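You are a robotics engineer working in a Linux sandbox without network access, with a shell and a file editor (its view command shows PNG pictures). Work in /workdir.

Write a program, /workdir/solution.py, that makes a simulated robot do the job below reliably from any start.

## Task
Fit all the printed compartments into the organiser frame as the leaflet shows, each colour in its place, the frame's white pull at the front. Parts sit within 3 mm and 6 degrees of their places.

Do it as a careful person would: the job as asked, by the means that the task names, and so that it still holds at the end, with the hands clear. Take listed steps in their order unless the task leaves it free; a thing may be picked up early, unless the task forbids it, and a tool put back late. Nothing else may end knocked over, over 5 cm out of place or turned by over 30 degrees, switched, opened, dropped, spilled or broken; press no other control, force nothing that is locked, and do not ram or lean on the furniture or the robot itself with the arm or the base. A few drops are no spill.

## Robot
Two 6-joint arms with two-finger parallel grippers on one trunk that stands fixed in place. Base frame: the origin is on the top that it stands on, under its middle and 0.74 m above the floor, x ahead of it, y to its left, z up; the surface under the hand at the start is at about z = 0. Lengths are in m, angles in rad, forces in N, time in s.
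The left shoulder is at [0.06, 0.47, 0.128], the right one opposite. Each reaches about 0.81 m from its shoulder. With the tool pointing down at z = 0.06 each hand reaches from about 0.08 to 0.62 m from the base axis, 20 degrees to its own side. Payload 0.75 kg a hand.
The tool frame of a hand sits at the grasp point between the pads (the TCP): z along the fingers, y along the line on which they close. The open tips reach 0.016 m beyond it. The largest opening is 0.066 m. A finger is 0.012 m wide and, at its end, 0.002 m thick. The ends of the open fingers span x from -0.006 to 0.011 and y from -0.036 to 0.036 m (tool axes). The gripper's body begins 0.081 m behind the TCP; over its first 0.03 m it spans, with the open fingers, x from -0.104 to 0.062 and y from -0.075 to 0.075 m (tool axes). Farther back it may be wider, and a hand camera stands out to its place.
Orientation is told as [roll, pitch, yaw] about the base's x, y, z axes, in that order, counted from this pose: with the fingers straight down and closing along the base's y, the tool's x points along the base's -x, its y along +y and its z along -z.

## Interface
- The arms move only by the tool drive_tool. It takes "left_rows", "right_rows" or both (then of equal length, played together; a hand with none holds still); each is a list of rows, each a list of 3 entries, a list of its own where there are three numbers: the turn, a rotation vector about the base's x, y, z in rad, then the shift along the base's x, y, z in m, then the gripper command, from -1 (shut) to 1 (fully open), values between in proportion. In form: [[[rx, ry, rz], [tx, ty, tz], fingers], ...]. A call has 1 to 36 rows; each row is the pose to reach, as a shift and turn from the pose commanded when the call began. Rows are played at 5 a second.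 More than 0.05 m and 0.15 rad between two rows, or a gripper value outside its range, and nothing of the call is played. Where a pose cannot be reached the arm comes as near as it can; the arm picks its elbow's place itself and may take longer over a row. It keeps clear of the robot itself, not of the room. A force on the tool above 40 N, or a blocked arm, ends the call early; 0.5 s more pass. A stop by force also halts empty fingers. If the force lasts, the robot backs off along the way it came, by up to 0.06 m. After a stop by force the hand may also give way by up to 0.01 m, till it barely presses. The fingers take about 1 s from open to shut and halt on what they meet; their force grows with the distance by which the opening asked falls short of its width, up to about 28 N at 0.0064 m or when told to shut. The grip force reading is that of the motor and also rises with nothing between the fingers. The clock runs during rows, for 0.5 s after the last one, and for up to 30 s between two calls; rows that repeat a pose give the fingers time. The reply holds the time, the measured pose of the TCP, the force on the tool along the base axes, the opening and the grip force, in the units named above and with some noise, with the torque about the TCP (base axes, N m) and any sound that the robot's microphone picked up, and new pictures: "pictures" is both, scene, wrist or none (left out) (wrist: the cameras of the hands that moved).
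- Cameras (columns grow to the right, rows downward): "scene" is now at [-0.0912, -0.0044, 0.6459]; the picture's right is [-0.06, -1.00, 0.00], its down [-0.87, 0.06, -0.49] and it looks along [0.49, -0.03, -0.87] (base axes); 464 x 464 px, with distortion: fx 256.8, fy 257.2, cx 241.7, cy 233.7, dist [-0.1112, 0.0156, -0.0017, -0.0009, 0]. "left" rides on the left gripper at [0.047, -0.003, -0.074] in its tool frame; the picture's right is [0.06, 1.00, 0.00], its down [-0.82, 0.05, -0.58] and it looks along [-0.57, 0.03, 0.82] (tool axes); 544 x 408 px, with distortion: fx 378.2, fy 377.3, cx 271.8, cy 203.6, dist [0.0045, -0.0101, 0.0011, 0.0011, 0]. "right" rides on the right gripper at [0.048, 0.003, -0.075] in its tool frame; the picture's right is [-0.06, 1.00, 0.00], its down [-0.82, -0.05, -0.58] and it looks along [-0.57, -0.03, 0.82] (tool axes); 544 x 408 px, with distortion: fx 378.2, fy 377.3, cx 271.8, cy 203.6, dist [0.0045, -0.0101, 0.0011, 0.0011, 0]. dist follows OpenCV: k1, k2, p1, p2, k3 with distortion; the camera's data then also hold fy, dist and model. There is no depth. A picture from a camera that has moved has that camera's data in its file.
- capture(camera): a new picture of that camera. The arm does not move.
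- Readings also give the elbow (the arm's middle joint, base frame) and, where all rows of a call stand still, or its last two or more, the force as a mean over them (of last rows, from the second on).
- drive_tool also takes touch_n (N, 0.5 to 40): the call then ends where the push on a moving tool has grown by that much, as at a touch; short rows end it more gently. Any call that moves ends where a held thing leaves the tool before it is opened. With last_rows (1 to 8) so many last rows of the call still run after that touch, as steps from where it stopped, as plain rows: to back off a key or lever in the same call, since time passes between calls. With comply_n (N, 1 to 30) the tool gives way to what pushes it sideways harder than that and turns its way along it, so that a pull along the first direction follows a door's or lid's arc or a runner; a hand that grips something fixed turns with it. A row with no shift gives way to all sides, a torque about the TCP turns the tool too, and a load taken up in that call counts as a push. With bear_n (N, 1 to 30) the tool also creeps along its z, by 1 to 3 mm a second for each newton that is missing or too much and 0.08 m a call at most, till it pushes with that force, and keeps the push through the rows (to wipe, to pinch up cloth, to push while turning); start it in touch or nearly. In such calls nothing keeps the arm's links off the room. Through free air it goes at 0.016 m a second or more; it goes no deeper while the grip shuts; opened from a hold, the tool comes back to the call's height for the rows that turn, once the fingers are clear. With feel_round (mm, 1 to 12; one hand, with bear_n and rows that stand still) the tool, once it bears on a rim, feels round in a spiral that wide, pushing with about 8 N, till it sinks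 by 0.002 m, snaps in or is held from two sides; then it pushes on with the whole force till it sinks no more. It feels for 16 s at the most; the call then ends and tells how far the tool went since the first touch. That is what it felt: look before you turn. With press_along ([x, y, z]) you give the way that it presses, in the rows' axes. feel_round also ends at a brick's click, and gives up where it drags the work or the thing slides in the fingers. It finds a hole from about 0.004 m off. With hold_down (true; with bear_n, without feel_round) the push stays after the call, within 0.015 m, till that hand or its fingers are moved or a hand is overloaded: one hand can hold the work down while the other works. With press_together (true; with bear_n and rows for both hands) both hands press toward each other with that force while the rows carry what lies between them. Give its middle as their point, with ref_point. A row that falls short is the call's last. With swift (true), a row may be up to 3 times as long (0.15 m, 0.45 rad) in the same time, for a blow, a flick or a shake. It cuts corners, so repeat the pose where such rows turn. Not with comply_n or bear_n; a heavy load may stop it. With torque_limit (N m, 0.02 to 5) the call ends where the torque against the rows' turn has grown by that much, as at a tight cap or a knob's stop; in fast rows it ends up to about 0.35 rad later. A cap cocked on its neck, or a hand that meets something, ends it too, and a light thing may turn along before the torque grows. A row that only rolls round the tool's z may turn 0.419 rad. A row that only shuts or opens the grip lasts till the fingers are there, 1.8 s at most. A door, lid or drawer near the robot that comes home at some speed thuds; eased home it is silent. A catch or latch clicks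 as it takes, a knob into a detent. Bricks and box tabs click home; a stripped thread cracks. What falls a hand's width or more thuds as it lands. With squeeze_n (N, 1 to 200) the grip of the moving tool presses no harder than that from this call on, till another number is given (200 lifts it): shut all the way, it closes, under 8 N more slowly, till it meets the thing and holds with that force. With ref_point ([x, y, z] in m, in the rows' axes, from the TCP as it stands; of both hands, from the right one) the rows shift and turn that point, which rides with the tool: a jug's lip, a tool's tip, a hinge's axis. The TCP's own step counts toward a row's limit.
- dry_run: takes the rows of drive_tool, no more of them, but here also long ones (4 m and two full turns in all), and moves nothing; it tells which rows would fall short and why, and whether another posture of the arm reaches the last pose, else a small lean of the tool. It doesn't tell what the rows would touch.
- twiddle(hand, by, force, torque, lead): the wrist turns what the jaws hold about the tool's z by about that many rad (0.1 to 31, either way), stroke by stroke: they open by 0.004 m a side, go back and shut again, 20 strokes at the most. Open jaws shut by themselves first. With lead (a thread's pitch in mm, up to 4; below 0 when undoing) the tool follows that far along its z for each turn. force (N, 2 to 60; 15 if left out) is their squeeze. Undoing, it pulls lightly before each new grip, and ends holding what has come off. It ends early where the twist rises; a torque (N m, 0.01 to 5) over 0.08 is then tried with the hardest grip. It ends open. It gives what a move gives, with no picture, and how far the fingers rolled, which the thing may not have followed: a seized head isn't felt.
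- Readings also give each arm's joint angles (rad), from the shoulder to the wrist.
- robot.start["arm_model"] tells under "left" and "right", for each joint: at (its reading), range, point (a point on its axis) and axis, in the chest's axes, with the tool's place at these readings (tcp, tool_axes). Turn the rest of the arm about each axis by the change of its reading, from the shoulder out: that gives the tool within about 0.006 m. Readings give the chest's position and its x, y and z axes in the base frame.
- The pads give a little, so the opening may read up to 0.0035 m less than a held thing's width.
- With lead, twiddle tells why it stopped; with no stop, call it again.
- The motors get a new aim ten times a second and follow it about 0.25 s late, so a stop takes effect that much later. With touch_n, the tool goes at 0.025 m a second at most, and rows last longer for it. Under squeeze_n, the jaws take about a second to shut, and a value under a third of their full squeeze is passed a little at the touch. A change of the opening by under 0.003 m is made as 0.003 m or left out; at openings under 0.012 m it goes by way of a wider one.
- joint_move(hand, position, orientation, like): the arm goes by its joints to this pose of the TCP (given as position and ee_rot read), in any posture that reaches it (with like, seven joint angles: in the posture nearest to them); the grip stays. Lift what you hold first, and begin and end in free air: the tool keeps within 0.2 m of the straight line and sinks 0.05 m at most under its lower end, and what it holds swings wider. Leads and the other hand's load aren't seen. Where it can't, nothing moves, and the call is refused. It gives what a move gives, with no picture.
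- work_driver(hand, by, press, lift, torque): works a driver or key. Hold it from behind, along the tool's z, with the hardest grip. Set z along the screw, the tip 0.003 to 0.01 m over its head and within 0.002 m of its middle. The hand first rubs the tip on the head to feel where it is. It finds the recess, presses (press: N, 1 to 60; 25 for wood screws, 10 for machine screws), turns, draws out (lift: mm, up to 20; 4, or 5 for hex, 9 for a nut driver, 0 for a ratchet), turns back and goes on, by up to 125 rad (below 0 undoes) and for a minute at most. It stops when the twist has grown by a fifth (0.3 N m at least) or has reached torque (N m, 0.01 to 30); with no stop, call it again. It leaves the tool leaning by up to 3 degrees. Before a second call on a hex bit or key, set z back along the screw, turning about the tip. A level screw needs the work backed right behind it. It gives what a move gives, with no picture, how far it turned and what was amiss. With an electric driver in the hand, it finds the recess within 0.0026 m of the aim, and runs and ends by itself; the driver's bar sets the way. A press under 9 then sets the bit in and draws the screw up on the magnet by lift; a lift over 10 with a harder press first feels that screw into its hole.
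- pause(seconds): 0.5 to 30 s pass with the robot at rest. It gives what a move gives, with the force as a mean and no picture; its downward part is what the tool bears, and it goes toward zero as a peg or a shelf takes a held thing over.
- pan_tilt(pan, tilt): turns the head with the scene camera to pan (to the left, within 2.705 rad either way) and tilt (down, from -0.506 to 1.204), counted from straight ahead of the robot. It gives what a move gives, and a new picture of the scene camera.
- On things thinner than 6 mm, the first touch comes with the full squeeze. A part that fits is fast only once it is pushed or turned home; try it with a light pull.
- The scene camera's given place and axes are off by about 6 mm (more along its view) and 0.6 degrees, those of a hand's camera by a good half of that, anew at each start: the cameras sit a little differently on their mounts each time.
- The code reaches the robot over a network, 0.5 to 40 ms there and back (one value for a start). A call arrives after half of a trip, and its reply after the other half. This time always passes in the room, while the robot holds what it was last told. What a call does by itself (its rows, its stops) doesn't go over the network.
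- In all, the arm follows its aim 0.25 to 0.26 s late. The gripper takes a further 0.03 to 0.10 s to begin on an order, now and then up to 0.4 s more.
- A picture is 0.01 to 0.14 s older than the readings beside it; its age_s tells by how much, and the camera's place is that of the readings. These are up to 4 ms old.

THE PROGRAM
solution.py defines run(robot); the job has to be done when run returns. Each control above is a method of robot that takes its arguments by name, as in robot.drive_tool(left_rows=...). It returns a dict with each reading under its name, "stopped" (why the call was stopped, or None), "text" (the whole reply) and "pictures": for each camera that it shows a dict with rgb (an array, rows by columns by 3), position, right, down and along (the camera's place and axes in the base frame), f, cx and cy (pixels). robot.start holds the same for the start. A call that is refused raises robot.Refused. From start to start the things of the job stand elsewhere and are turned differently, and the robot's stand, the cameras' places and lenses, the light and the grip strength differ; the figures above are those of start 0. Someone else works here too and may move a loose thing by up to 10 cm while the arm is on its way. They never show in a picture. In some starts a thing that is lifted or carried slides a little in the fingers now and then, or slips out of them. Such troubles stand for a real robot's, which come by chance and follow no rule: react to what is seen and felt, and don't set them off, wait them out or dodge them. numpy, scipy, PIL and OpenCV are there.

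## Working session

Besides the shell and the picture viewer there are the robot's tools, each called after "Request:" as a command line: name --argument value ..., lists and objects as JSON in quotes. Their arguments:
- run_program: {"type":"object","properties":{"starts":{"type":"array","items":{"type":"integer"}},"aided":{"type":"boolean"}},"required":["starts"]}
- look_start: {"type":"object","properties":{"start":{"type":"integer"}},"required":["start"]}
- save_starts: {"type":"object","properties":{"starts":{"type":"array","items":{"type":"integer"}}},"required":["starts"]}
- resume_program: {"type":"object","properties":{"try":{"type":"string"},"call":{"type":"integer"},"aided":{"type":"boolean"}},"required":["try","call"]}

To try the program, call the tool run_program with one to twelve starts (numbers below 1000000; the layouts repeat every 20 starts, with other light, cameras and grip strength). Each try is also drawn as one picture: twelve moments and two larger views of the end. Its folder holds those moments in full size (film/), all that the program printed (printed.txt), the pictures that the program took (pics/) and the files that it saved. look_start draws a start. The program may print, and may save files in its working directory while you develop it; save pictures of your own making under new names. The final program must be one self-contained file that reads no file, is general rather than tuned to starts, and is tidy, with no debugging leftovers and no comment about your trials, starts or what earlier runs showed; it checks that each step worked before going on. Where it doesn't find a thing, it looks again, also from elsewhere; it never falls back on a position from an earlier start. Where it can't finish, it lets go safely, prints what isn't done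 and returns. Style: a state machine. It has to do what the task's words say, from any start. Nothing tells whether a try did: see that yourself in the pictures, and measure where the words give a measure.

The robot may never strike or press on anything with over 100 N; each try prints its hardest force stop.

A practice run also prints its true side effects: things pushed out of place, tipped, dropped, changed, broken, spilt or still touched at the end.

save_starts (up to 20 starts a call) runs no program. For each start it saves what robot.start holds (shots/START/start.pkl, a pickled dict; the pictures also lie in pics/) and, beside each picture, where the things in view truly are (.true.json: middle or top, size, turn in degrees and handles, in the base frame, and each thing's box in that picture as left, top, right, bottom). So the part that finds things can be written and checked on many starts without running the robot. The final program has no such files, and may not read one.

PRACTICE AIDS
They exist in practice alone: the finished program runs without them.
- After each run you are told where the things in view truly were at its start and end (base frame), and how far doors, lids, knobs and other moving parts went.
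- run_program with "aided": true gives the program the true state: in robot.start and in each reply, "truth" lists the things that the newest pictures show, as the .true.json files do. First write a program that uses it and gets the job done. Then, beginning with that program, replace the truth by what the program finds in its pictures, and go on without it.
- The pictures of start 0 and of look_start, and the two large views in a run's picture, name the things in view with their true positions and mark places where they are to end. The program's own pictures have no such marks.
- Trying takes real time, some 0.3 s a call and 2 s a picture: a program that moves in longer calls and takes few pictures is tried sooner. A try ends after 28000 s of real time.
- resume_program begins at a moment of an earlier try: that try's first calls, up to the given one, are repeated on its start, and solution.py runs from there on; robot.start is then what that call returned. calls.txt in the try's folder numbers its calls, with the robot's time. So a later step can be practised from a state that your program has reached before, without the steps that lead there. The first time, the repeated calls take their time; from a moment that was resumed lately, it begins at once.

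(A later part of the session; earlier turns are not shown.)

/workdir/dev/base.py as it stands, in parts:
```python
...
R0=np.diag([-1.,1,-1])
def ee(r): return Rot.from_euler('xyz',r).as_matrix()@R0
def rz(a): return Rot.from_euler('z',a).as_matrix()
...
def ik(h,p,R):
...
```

View /workdir/dev/a.png

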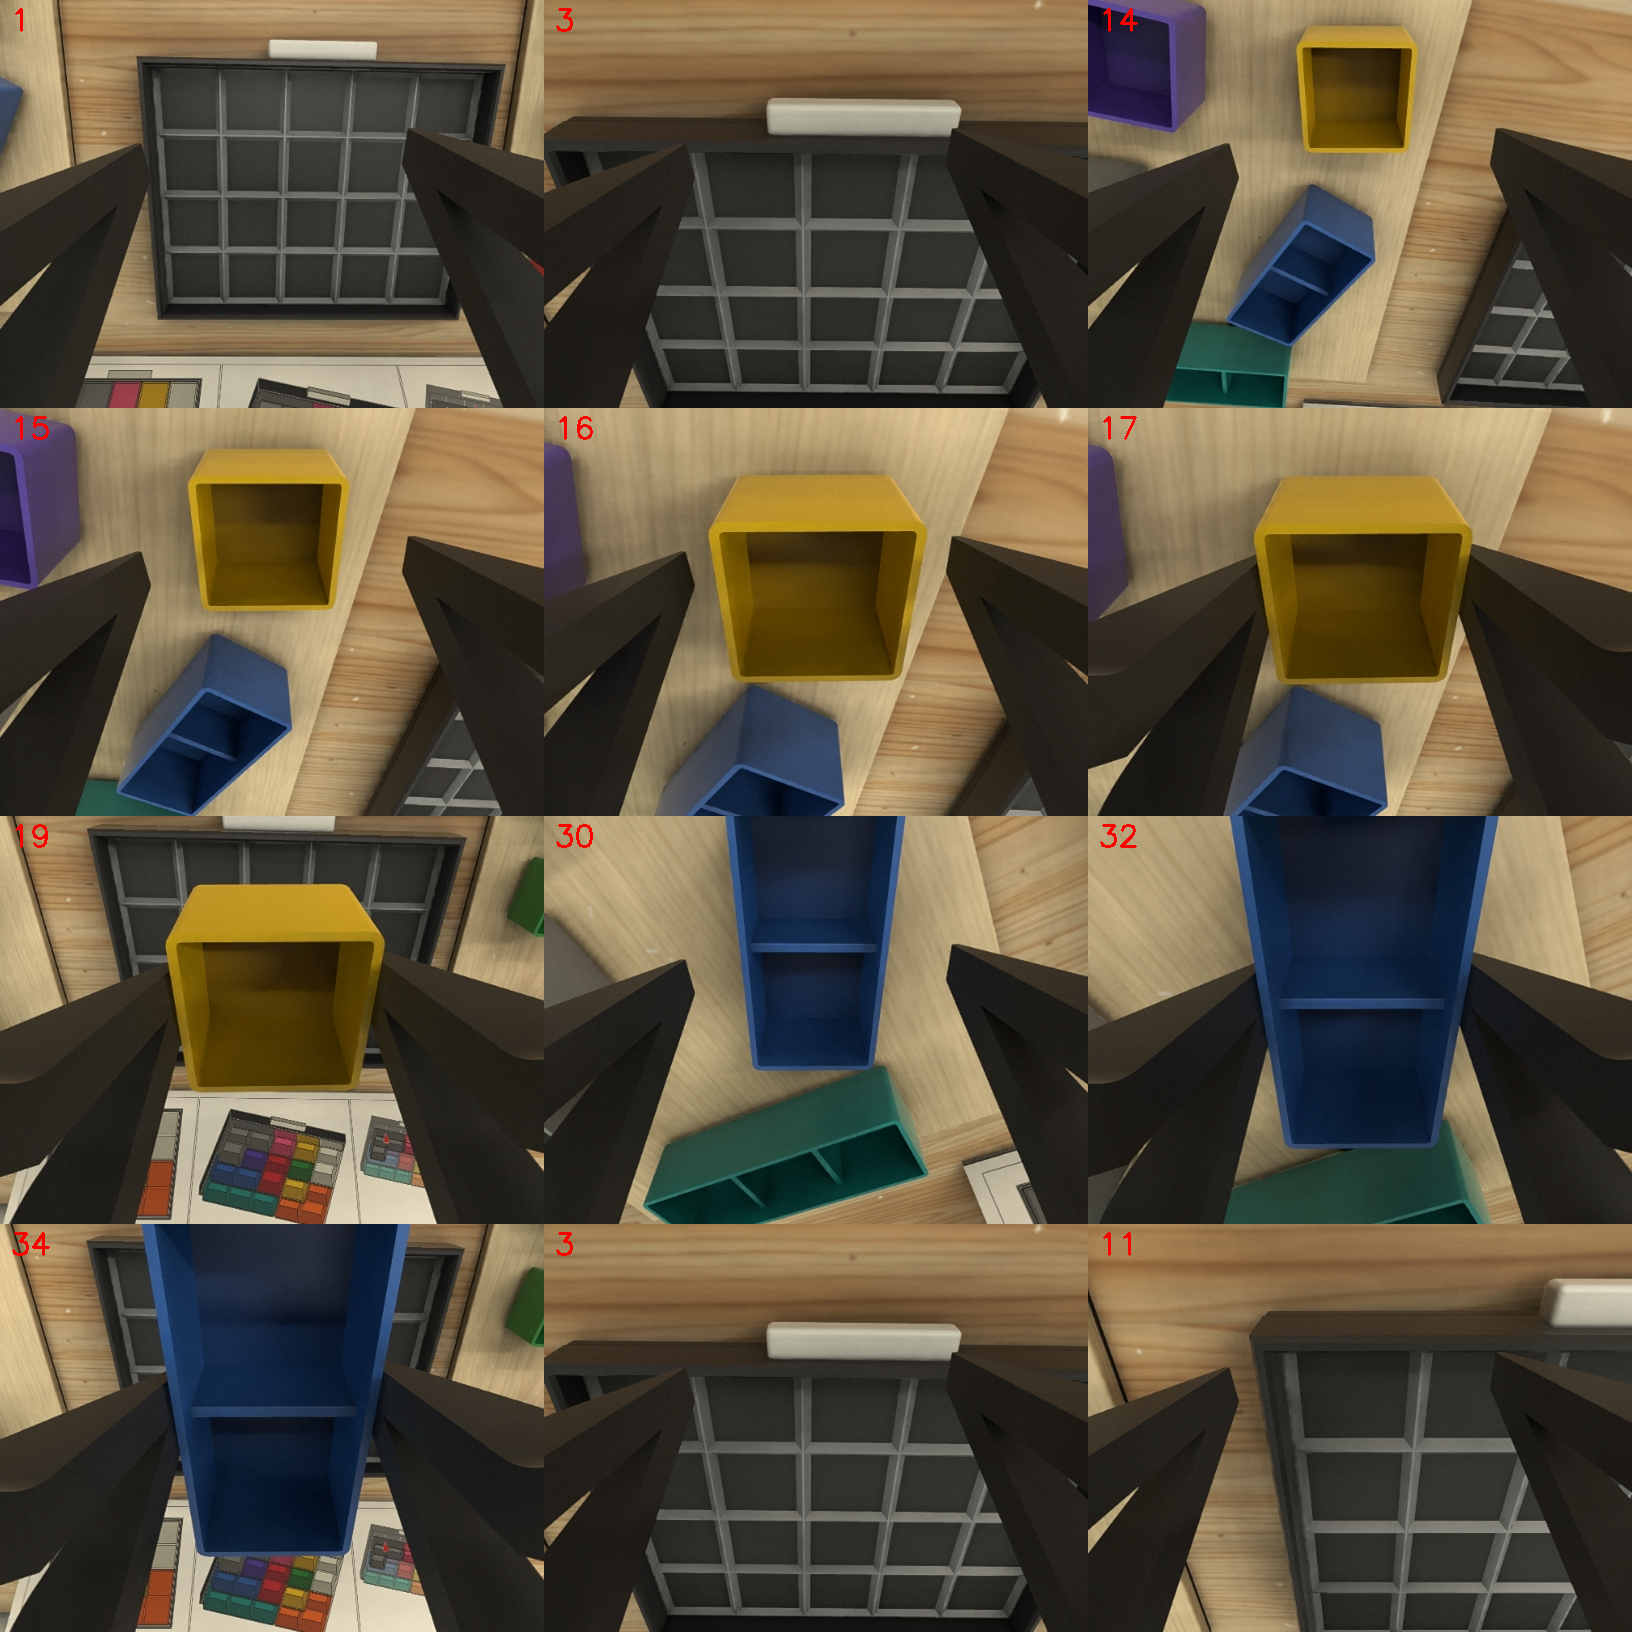

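```bash
cd /workdir && df -h . | tail -1 && cat > solution.py <<'E'
import numpy as np, pickle
exec(open('/workdir/dev/base.py').read()) if False else None
E
cat dev/base.py > solution.py && cat >> solution.py <<'E'
def run(robot):
    rng=np.random.default_rng(0); log=[]
    cmd={h:[np.array(robot.start[h+'_position']),ee(robot.start[h+'_ee_rot'])] for h in('left','right')}
    def go(T,hold=0,step=.03,tag=''):
        n=1
        for h,(p,R) in T.items():
            n=max(n,int(np.ceil(np.linalg.norm(p-cmd[h][0])/step)),int(np.ceil(Rot.from_matrix(R@cmd[h][1].T).magnitude()/.13)))
        kw={}
        for h,(p,R) in T.items():
            rv=Rot.from_matrix(R@cmd[h][1].T).as_rotvec(); d=p-cmd[h][0]
            rows=[[(rv*k/n).tolist(),(d*k/n).tolist(),1] for k in range(1,n+1)]
            kw[h+'_rows']=rows+[rows[-1]]*hold
        r=robot.drive_tool(**kw)
        for h in T: cmd[h]=list(T[h])
        log.append((tag,{h:list(c) for h,c in cmd.items()},{k:v for k,v in r.items() if k!='pictures'}))
    def P(r,a,z,yaw):
        return {h:(np.array([.06+r*np.cos(a),s*(-.47+r*np.sin(a)),z]),rz(s*yaw)@R0) for h,s in(('right',1),('left',-1))}
    for r,a,yaw in [(.2,.2,0),(.3,.4,1),(.4,.3,-.5),(.48,.6,1.5),(.55,.55,.5)]:
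        go(P(r,a,.16,yaw),tag='over')
        go(P(r,a,.09,yaw),tag='down'); go(P(r,a,.09,yaw),tag='wait'); go(P(r,a,.09,yaw),hold=10,tag='wait')
        go(P(r-.02,a+.04,.09,yaw+.1),tag='in'); go(P(r,a,.09,yaw),tag='out')
        go(P(r,a,.12,yaw),tag='up'); go(P(r,a,.12,yaw),tag='wait'); go(P(r,a,.12,yaw),hold=10,tag='wait')
        for z in(.11,.1,.09): go(P(r,a,z,yaw),tag='step')
        go(P(r,a,.16,yaw),tag='up')
    pickle.dump(log,open('log.pkl','wb'))
E
cat > dev/t7.py <<'E'
import json,glob,numpy as np,cv2
for s in range(20):
    t=json.load(open(glob.glob(f'shots/{s}/pics/*scene*.true.json')[0]))['things']
    P=[x for x in t if 'compartment' in x['name']]
    def poly(x):
        a=np.radians(x['yaw']);R=np.array([[np.cos(a),-np.sin(a)],[np.sin(a),np.cos(a)]])
        c=np.array([[1,1],[-1,1],[-1,-1],[1,-1]])*np.array(x['size'][:2])/2
        return np.concatenate([np.linspace(c[i],c[(i+1)%4],30) for i in range(4)])@R.T+x['centre'][:2]
    Q=[poly(x) for x in P]
    g=sorted(np.linalg.norm(Q[i][:,None]-Q[j],axis=2).min() for i in range(len(Q)) for j in range(i))
    f=t[0]; B=[x for x in t if 'board' in x['name']]
    print(s,len(P),np.round(np.array(g[:3])*1000),f['centre'][:2],f['yaw'],[(b['centre'][:2],b['yaw']) for b in B], 'minr',round(min(np.hypot(x['centre'][0]-.06,abs(x['centre'][1])-.47) for x in P),3))
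E
python dev/t7.py
```

```text
/dev/vda        252G  1.5G   80G   2% /
0 11 [27. 30. 34.] [0.376, -0.045] -90.0 [([0.333, -0.352], -91.0), ([0.34, 0.228], -88.0)] minr 0.204
1 11 [27. 30. 33.] [0.367, 0.076] -92.0 [([0.389, -0.23], -93.0), ([0.386, 0.36], -87.0)] minr 0.221
2 11 [30. 31. 36.] [0.419, 0.067] -9.0 [([0.377, -0.239], -89.0), ([0.391, 0.366], -89.0)] minr 0.226
3 11 [20. 21. 31.] [0.372, -0.054] -99.0 [([0.402, 0.234], -91.0), ([0.389, -0.35], -87.0)] minr 0.249
4 11 [21. 28. 35.] [0.345, 0.041] -94.0 [([0.34, -0.258], -79.0), ([0.349, 0.317], -92.0)] minr 0.182
5 11 [23. 33. 35.] [0.405, -0.015] -90.0 [([0.382, -0.298], -82.0), ([0.4, 0.264], -85.0)] minr 0.267
6 11 [24. 25. 30.] [0.398, 0.02] -89.0 [([0.386, -0.271], -100.0), ([0.395, 0.32], -90.0)] minr 0.24
7 11 [16. 35. 37.] [0.387, -0.065] -96.0 [([0.374, -0.365], -101.0), ([0.395, 0.219], -92.0)] minr 0.242
8 11 [13. 31. 33.] [0.383, 0.032] -93.0 [([0.358, -0.257], -98.0), ([0.391, 0.311], -87.0)] minr 0.238
9 11 [21. 28. 36.] [0.36, -0.008] -98.0 [([0.371, -0.298], -90.0), ([0.395, 0.27], -90.0)] minr 0.243
10 11 [30. 33. 36.] [0.355, -0.081] -87.0 [([0.338, -0.366], -88.0), ([0.343, 0.216], -84.0)] minr 0.198
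11 11 [12. 23. 23.] [0.373, 0.063] -87.0 [([0.377, -0.213], -87.0), ([0.379, 0.365], -85.0)] minr 0.21
12 11 [26. 28. 33.] [0.411, 0.087] -91.0 [([0.372, -0.202], -89.0), ([0.41, 0.375], -89.0)] minr 0.234
13 11 [19. 21. 23.] [0.347, 0.036] -100.0 [([0.326, -0.283], -102.0), ([0.357, 0.321], -88.0)] minr 0.203
14 11 [12. 33. 35.] [0.366, 0.031] -94.0 [([0.347, -0.255], -93.0), ([0.337, 0.32], -85.0)] minr 0.188
15 11 [28. 35. 37.] [0.381, 0.071] -85.0 [([0.323, -0.208], -92.0), ([0.351, 0.374], -95.0)] minr 0.187
16 11 [15. 16. 30.] [0.411, -0.021] -100.0 [([0.398, 0.276], -85.0), ([0.383, -0.327], -81.0)] minr 0.252
17 11 [21. 22. 30.] [0.315, 0.076] -92.0 [([0.337, -0.218], -95.0), ([0.335, 0.356], -93.0)] minr 0.176
18 11 [16. 25. 33.] [0.371, 0.0] 180.0 [([0.345, 0.27], -90.0), ([0.336, -0.311], -95.0)] minr 0.227
19 11 [18. 29. 33.] [0.312, -0.009] -91.0 [([0.334, -0.305], -81.0), ([0.357, 0.276], -93.0)] minr 0.224
```

Request:
run_program --starts '[0,5]'

```text
start 0: the program ran to its end; ended at 83 s after 65 calls; force stops 0; side effects: none; picture: runs/007_start0/film.png
truly, at the start (base frame, m): organiser frame middle [0.376, -0.045, 0.014], turned -90.0 degrees; corner compartment middle [0.412, 0.293, 0.028], turned 2.0 degrees; long compartment middle [0.438, -0.354, 0.028], turned -91.0 degrees; square compartment middle [0.229, -0.265, 0.028], turned -83.0 degrees; double compartment middle [0.447, 0.174, 0.028], turned 142.0 degrees; double compartment middle [0.338, -0.284, 0.028], turned -28.0 degrees; double compartment middle [0.237, 0.164, 0.028], turned 2.0 degrees; square compartment middle [0.321, 0.147, 0.028], turned -94.0 degrees; square compartment middle [0.228, -0.355, 0.028], turned -96.0 degrees; corner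 compartment middle [0.331, -0.414, 0.028], turned -91.0 degrees; square compartment middle [0.232, 0.32, 0.028], turned 28.0 degrees; square compartment middle [0.31, 0.257, 0.028], turned -78.0 degrees; parts board middle [0.333, -0.352, 0.005], turned -91.0 degrees; parts board middle [0.34, 0.228, 0.005], turned -88.0 degrees; leaflet middle [0.625, -0.065, 0.133], turned -90.0 degrees
truly, at the end (base frame, m): organiser frame middle [0.318, -0.082, 0.014], turned -90.0 degrees; corner compartment middle [0.412, 0.293, 0.028], turned 2.0 degrees; long compartment middle [0.438, -0.354, 0.028], turned -91.0 degrees; square compartment middle [0.229, -0.265, 0.028], turned -83.0 degrees; double compartment middle [0.447, 0.174, 0.028], turned 142.0 degrees; double compartment middle [0.338, -0.284, 0.028], turned -28.0 degrees; double compartment middle [0.237, 0.164, 0.028], turned 2.0 degrees; square compartment middle [0.321, 0.147, 0.028], turned -94.0 degrees; square compartment middle [0.228, -0.355, 0.028], turned -96.0 degrees; corner compartment middle [0.331, -0.414, 0.028], turned -91.0 degrees; square compartment middle [0.232, 0.32, 0.028], turned 28.0 degrees; square compartment middle [0.31, 0.257, 0.028], turned -78.0 degrees; leaflet middle [0.625, -0.065, 0.133], turned -90.0 degrees; parts board middle [0.34, 0.228, 0.005], turned -88.0 degrees; parts board middle [0.333, -0.352, 0.005], turned -91.0 degrees

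start 5: the program ran to its end; ended at 82 s after 65 calls; force stops 0; side effects: none; picture: runs/007_start5/film.png
truly, at the start (base frame, m): organiser frame middle [0.405, -0.015, 0.014], turned -90.0 degrees; corner compartment middle [0.47, 0.332, 0.028], turned 5.0 degrees; long compartment middle [0.486, -0.283, 0.028], turned -82.0 degrees; square compartment middle [0.266, -0.229, 0.028], turned -74.0 degrees; double compartment middle [0.509, 0.204, 0.028], turned 102.0 degrees; double compartment middle [0.374, -0.244, 0.028], turned 8.0 degrees; double compartment middle [0.301, 0.196, 0.028], turned 5.0 degrees; square compartment middle [0.386, 0.194, 0.028], turned 76.0 degrees; square compartment middle [0.279, -0.318, 0.028], turned -87.0 degrees; corner compartment middle [0.391, -0.36, 0.028], turned -82.0 degrees; square compartment middle [0.3, 0.34, 0.028], turned -85.0 degrees; square compartment middle [0.37, 0.292, 0.028], turned -75.0 degrees; parts board middle [0.382, -0.298, 0.005], turned -82.0 degrees; parts board middle [0.4, 0.264, 0.005], turned -85.0 degrees; leaflet middle [0.675, -0.015, 0.133], turned -90.0 degrees
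truly, at the end (base frame, m): organiser frame middle [0.405, -0.015, 0.014], turned -90.0 degrees; corner compartment middle [0.47, 0.332, 0.028], turned 5.0 degrees; long compartment middle [0.486, -0.283, 0.028], turned -82.0 degrees; square compartment middle [0.266, -0.229, 0.028], turned -74.0 degrees; double compartment middle [0.509, 0.204, 0.028], turned 102.0 degrees; double compartment middle [0.374, -0.244, 0.028], turned 8.0 degrees; double compartment middle [0.301, 0.196, 0.028], turned 5.0 degrees; square compartment middle [0.386, 0.194, 0.028], turned 76.0 degrees; square compartment middle [0.279, -0.318, 0.028], turned -87.0 degrees; corner compartment middle [0.391, -0.36, 0.028], turned -82.0 degrees; square compartment middle [0.3, 0.34, 0.028], turned -85.0 degrees; square compartment middle [0.37, 0.292, 0.028], turned -75.0 degrees; parts board middle [0.4, 0.264, 0.005], turned -85.0 degrees; leaflet middle [0.675, -0.015, 0.133], turned -90.0 degrees; parts board middle [0.382, -0.298, 0.005], turned -82.0 degrees
```

View /workdir/runs/007_start0/film.png

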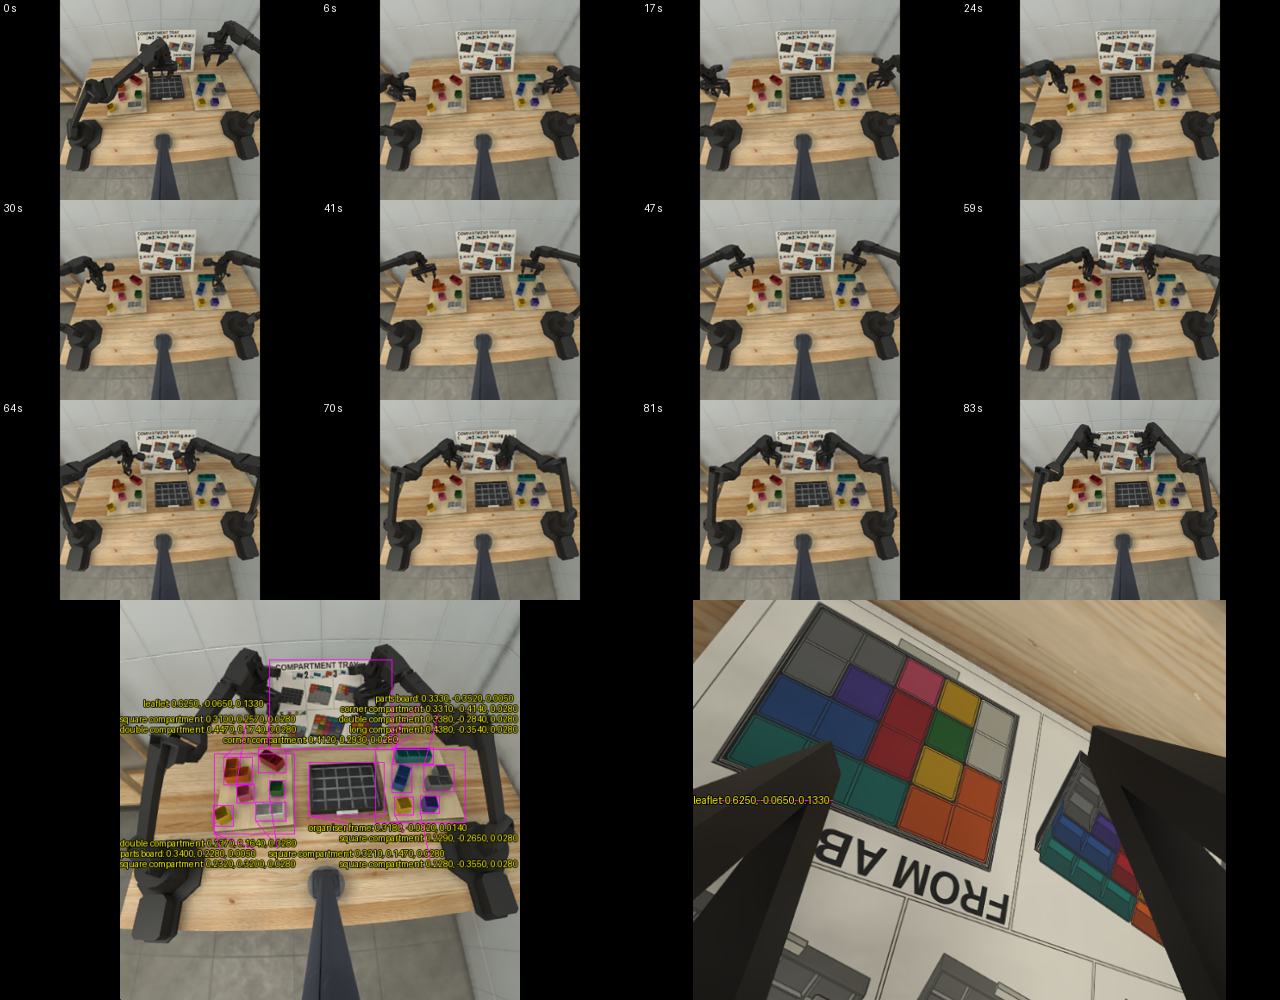

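```bash
cd /workdir && cat > dev/t8.py <<'E'
import pickle,numpy as np,sys
sys.path.insert(0,'dev')
import base
np.set_printoptions(linewidth=200,suppress=True)
for run,h in(('007_start0','right'),('007_start5','left')):
  L=pickle.load(open(f'runs/{run}/log.pkl','rb')); prev=None
  print(run,h)
  for k,(tag,cmd,r) in enumerate(L):
    qc=base.ik(h,*cmd[h]); qr=base.ik(h,np.array(r[h+'_position']),base.ee(r[h+'_ee_rot']))
    if prev is not None and k//13 in(0,2,4) and not (tag=='wait' and k%13 in (2,7) and k>13):
        d=qc-prev
        print('%5s'%tag,' '.join('%s%4.0f'%('+' if x>.03 else '-' if x<-.03 else "'" if x>1e-4 else ',' if x<-1e-4 else ' ',e*1000) for x,e in zip(d,qr-qc)),np.round((r[h+'_position']-cmd[h][0])*1000,1))
    prev=qc
E
python dev/t8.py
```

```text
007_start0 right
 down    -5 + -22 +  -6     4 -  19    -6 [-0.7 -0.4  6.1]
 wait    -5   -22    -5     4    17    -7 [-0.8 -0.5  5.7]
 wait    -6   -20    -4     4    16    -7 [-1.  -0.6  5. ]
   in + -16 - -13 +  -1     8 '   2 - -10 [ 0.8 -1.2  2.6]
  out -   0 + -23 -  13     9 ,  14 + -13 [-6.4  0.4  1.2]
   up     0 -  -4 -  10     7 +   2    -9 [-3.5  0.7 -2. ]
 wait     0    -4     8     7     4    -9 [-3.4  0.7 -1.5]
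 wait    -0    -4     7     7     3    -9 [-2.9  0.7 -1.1]
 step     0 ' -20 '  -7     7 -  17    -7 [-1.1  1.1  5.9]
 step    -1 ' -19 '  -5     6 -  12    -8 [-0.4  1.   5.2]
 step    -0 ' -21 '  -7     6 -  16    -8 [-0.3  1.1  6.2]
   up    -2 -  -4 -  10     7 +   3    -8 [-3.3  0.4 -1.9]
 over -   8 +  -6 -  11    -7 +  -7 +  -1 [-2.   1.1 -1. ]
 down     3 +  -7 +  -1    -5 -   3     1 [-0.   0.5  3.1]
 wait     4    -6     2    -5    -1     2 [-0.2  0.4  1.8]
   in +   3 -  14 +  -0    -3 ,  -3 -  11 [-0.   0.5 -5.1]
  out -   4 +  -9 -  17    -2 ' -10 +  -1 [-3.2  0.4 -1.1]
   up     1 -  13 -  22    -3 + -17     1 [ -3.1  -1.1 -11.3]
 wait     1    12    16    -3   -11     1 [-2.3 -1.  -9.2]
 step     1 '   0 '   9    -4 -  -6     1 [-1.4 -0.7 -2.7]
 step     1 ' -11 '   7    -3 -  -5     2 [-0.6 -0.3  2.6]
 step     0 ' -12 '   5    -2 -  -5    -0 [-0.1 -0.5  3.5]
   up     1 -  12 -  18    -3 + -11     3 [ -2.   -0.9 -10.2]
 over -   1 + -10 -  34    11 + -22 +  -3 [-2.   1.9 -4.4]
 down     1 -  16 +  11     9 -  -8    -5 [ -2.6   1.4 -12. ]
 wait     1    14    14    10   -10    -4 [ -2.7   1.  -12.1]
   in +  -3 -  28 +  -6    10 -   6 -  -3 [ -1.2  -0.2 -13. ]
  out -  -3 + -11 -  28     9 + -12 +  -0 [-2.8 -1.4 -2.3]
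   up    -3 '  -8 -  24    10 + -12    -2 [-1.7 -0.9 -2.7]
 wait    -3    -5    18     9    -8    -2 [-1.5 -0.8 -2.4]
 step    -3 ,  -5 +   4    10 -  -2    -2 [-0.4 -0.1  1.5]
 step    -3 ,  -5 +   7     9 -  -1    -1 [-1.1 -0.4  0.3]
 step    -3 '  -6 +   6    10 -  -2    -1 [-0.6 -0.2  1.7]
   up    -3 +  -6 -  23     9 + -13    -0 [-0.7 -0.2 -3.8]
007_start5 left
 down   -18 + -28 + -16    16 -  35   -24 [-0.4  0.7 10. ]
 wait   -18   -27   -15    16    33   -24 [-0.4  0.7  9.6]
 wait   -17   -27   -15    16    34   -24 [-0.8  0.5  9.4]
   in + -27 - -16 + -16    17 '  27 - -28 [0.9 1.7 7.3]
  out - -16 + -30 -  -1    17 ,  35 + -27 [-5.5  1.1  6.2]
   up   -17 - -11 -  -6    16 +  23   -24 [-2.7  0.7  3.8]
 wait   -18   -11    -7    16    26   -24 [-2.7  1.   4.3]
 wait   -16   -13    -9    16    28   -22 [-2.6  0.7  5.3]
 step   -15 ' -27 ' -16    15 -  35   -23 [-1.6  0.6  9.8]
 step   -16 ' -31 ' -13    16 -  32   -23 [-1.4  0.5  9.8]
 step   -17 ' -35 ' -13    16 -  36   -23 [-1.6  0.8 10.3]
   up   -17 - -11 -  -3    16 +  21   -24 [-3.5  0.9  3.2]
 over -   1 + -18 -  11     3 +   1 +  -9 [-3.6  0.   4.2]
 down    -0 + -24 +   3     2 -   5    -2 [-1.3  0.1  8.5]
 wait     1   -23     7     1     2    -1 [-1.7  0.   7.2]
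   in +  -8 -  -3 +   3     4 ,   4 -  -8 [-0.7  2.7  0.3]
  out -  -2 + -24 -  18     5 '  -5 +  -6 [-3.9  1.   4.3]
   up    -1 -   0 -  19     4 +  -9    -6 [-3.7  0.8 -5.5]
 wait    -2    -0    15     5    -5    -8 [-3.1  0.7 -4.1]
 step    -2 ' -10 '   0     5 -   5    -6 [-0.8  0.2  3.9]
 step    -2 ' -22 '   1     5 -   6    -7 [-0.9  0.2  8.3]
 step    -2 ' -27 '   6     5 -   3    -7 [-1.6  0.2  8.9]
   up    -2 -   3 -  11     5 +  -5    -7 [-1.6  0.3 -4.6]
 over -  -6 + -11 -  14    22 +  -2 + -11 [-2.1 -0.   1.7]
 down    -7 -  14 +  15    22 -  -1   -12 [ -3.3   1.4 -11.9]
 wait    -7    12    17    22    -4   -13 [ -3.2   1.5 -11.6]
   in +  -7 -  14 +  10    21 -   2 -  -9 [ -3.    1.7 -10.3]
  out - -11 + -13 -  21    19 +  -2 + -13 [-2.1  3.8  1. ]
   up   -10 '  -9 -  11    19 +   2   -10 [-1.1  2.8  1.6]
 wait   -10    -8     9    19     3   -10 [-1.1  2.5  1.7]
 step   -10 ,  -2 +  -6    19 -  12   -10 [-0.2  2.   2.9]
 step   -10 ,  -1 +  -1    19 -  10    -9 [-0.8  2.1  0.9]
 step   -10 '  -2 +   1    19 -   7   -10 [-0.6  2.2  1. ]
   up   -10 +   0 -  -3    20 +   7    -6 [-0.1  1.8  0.9]
```

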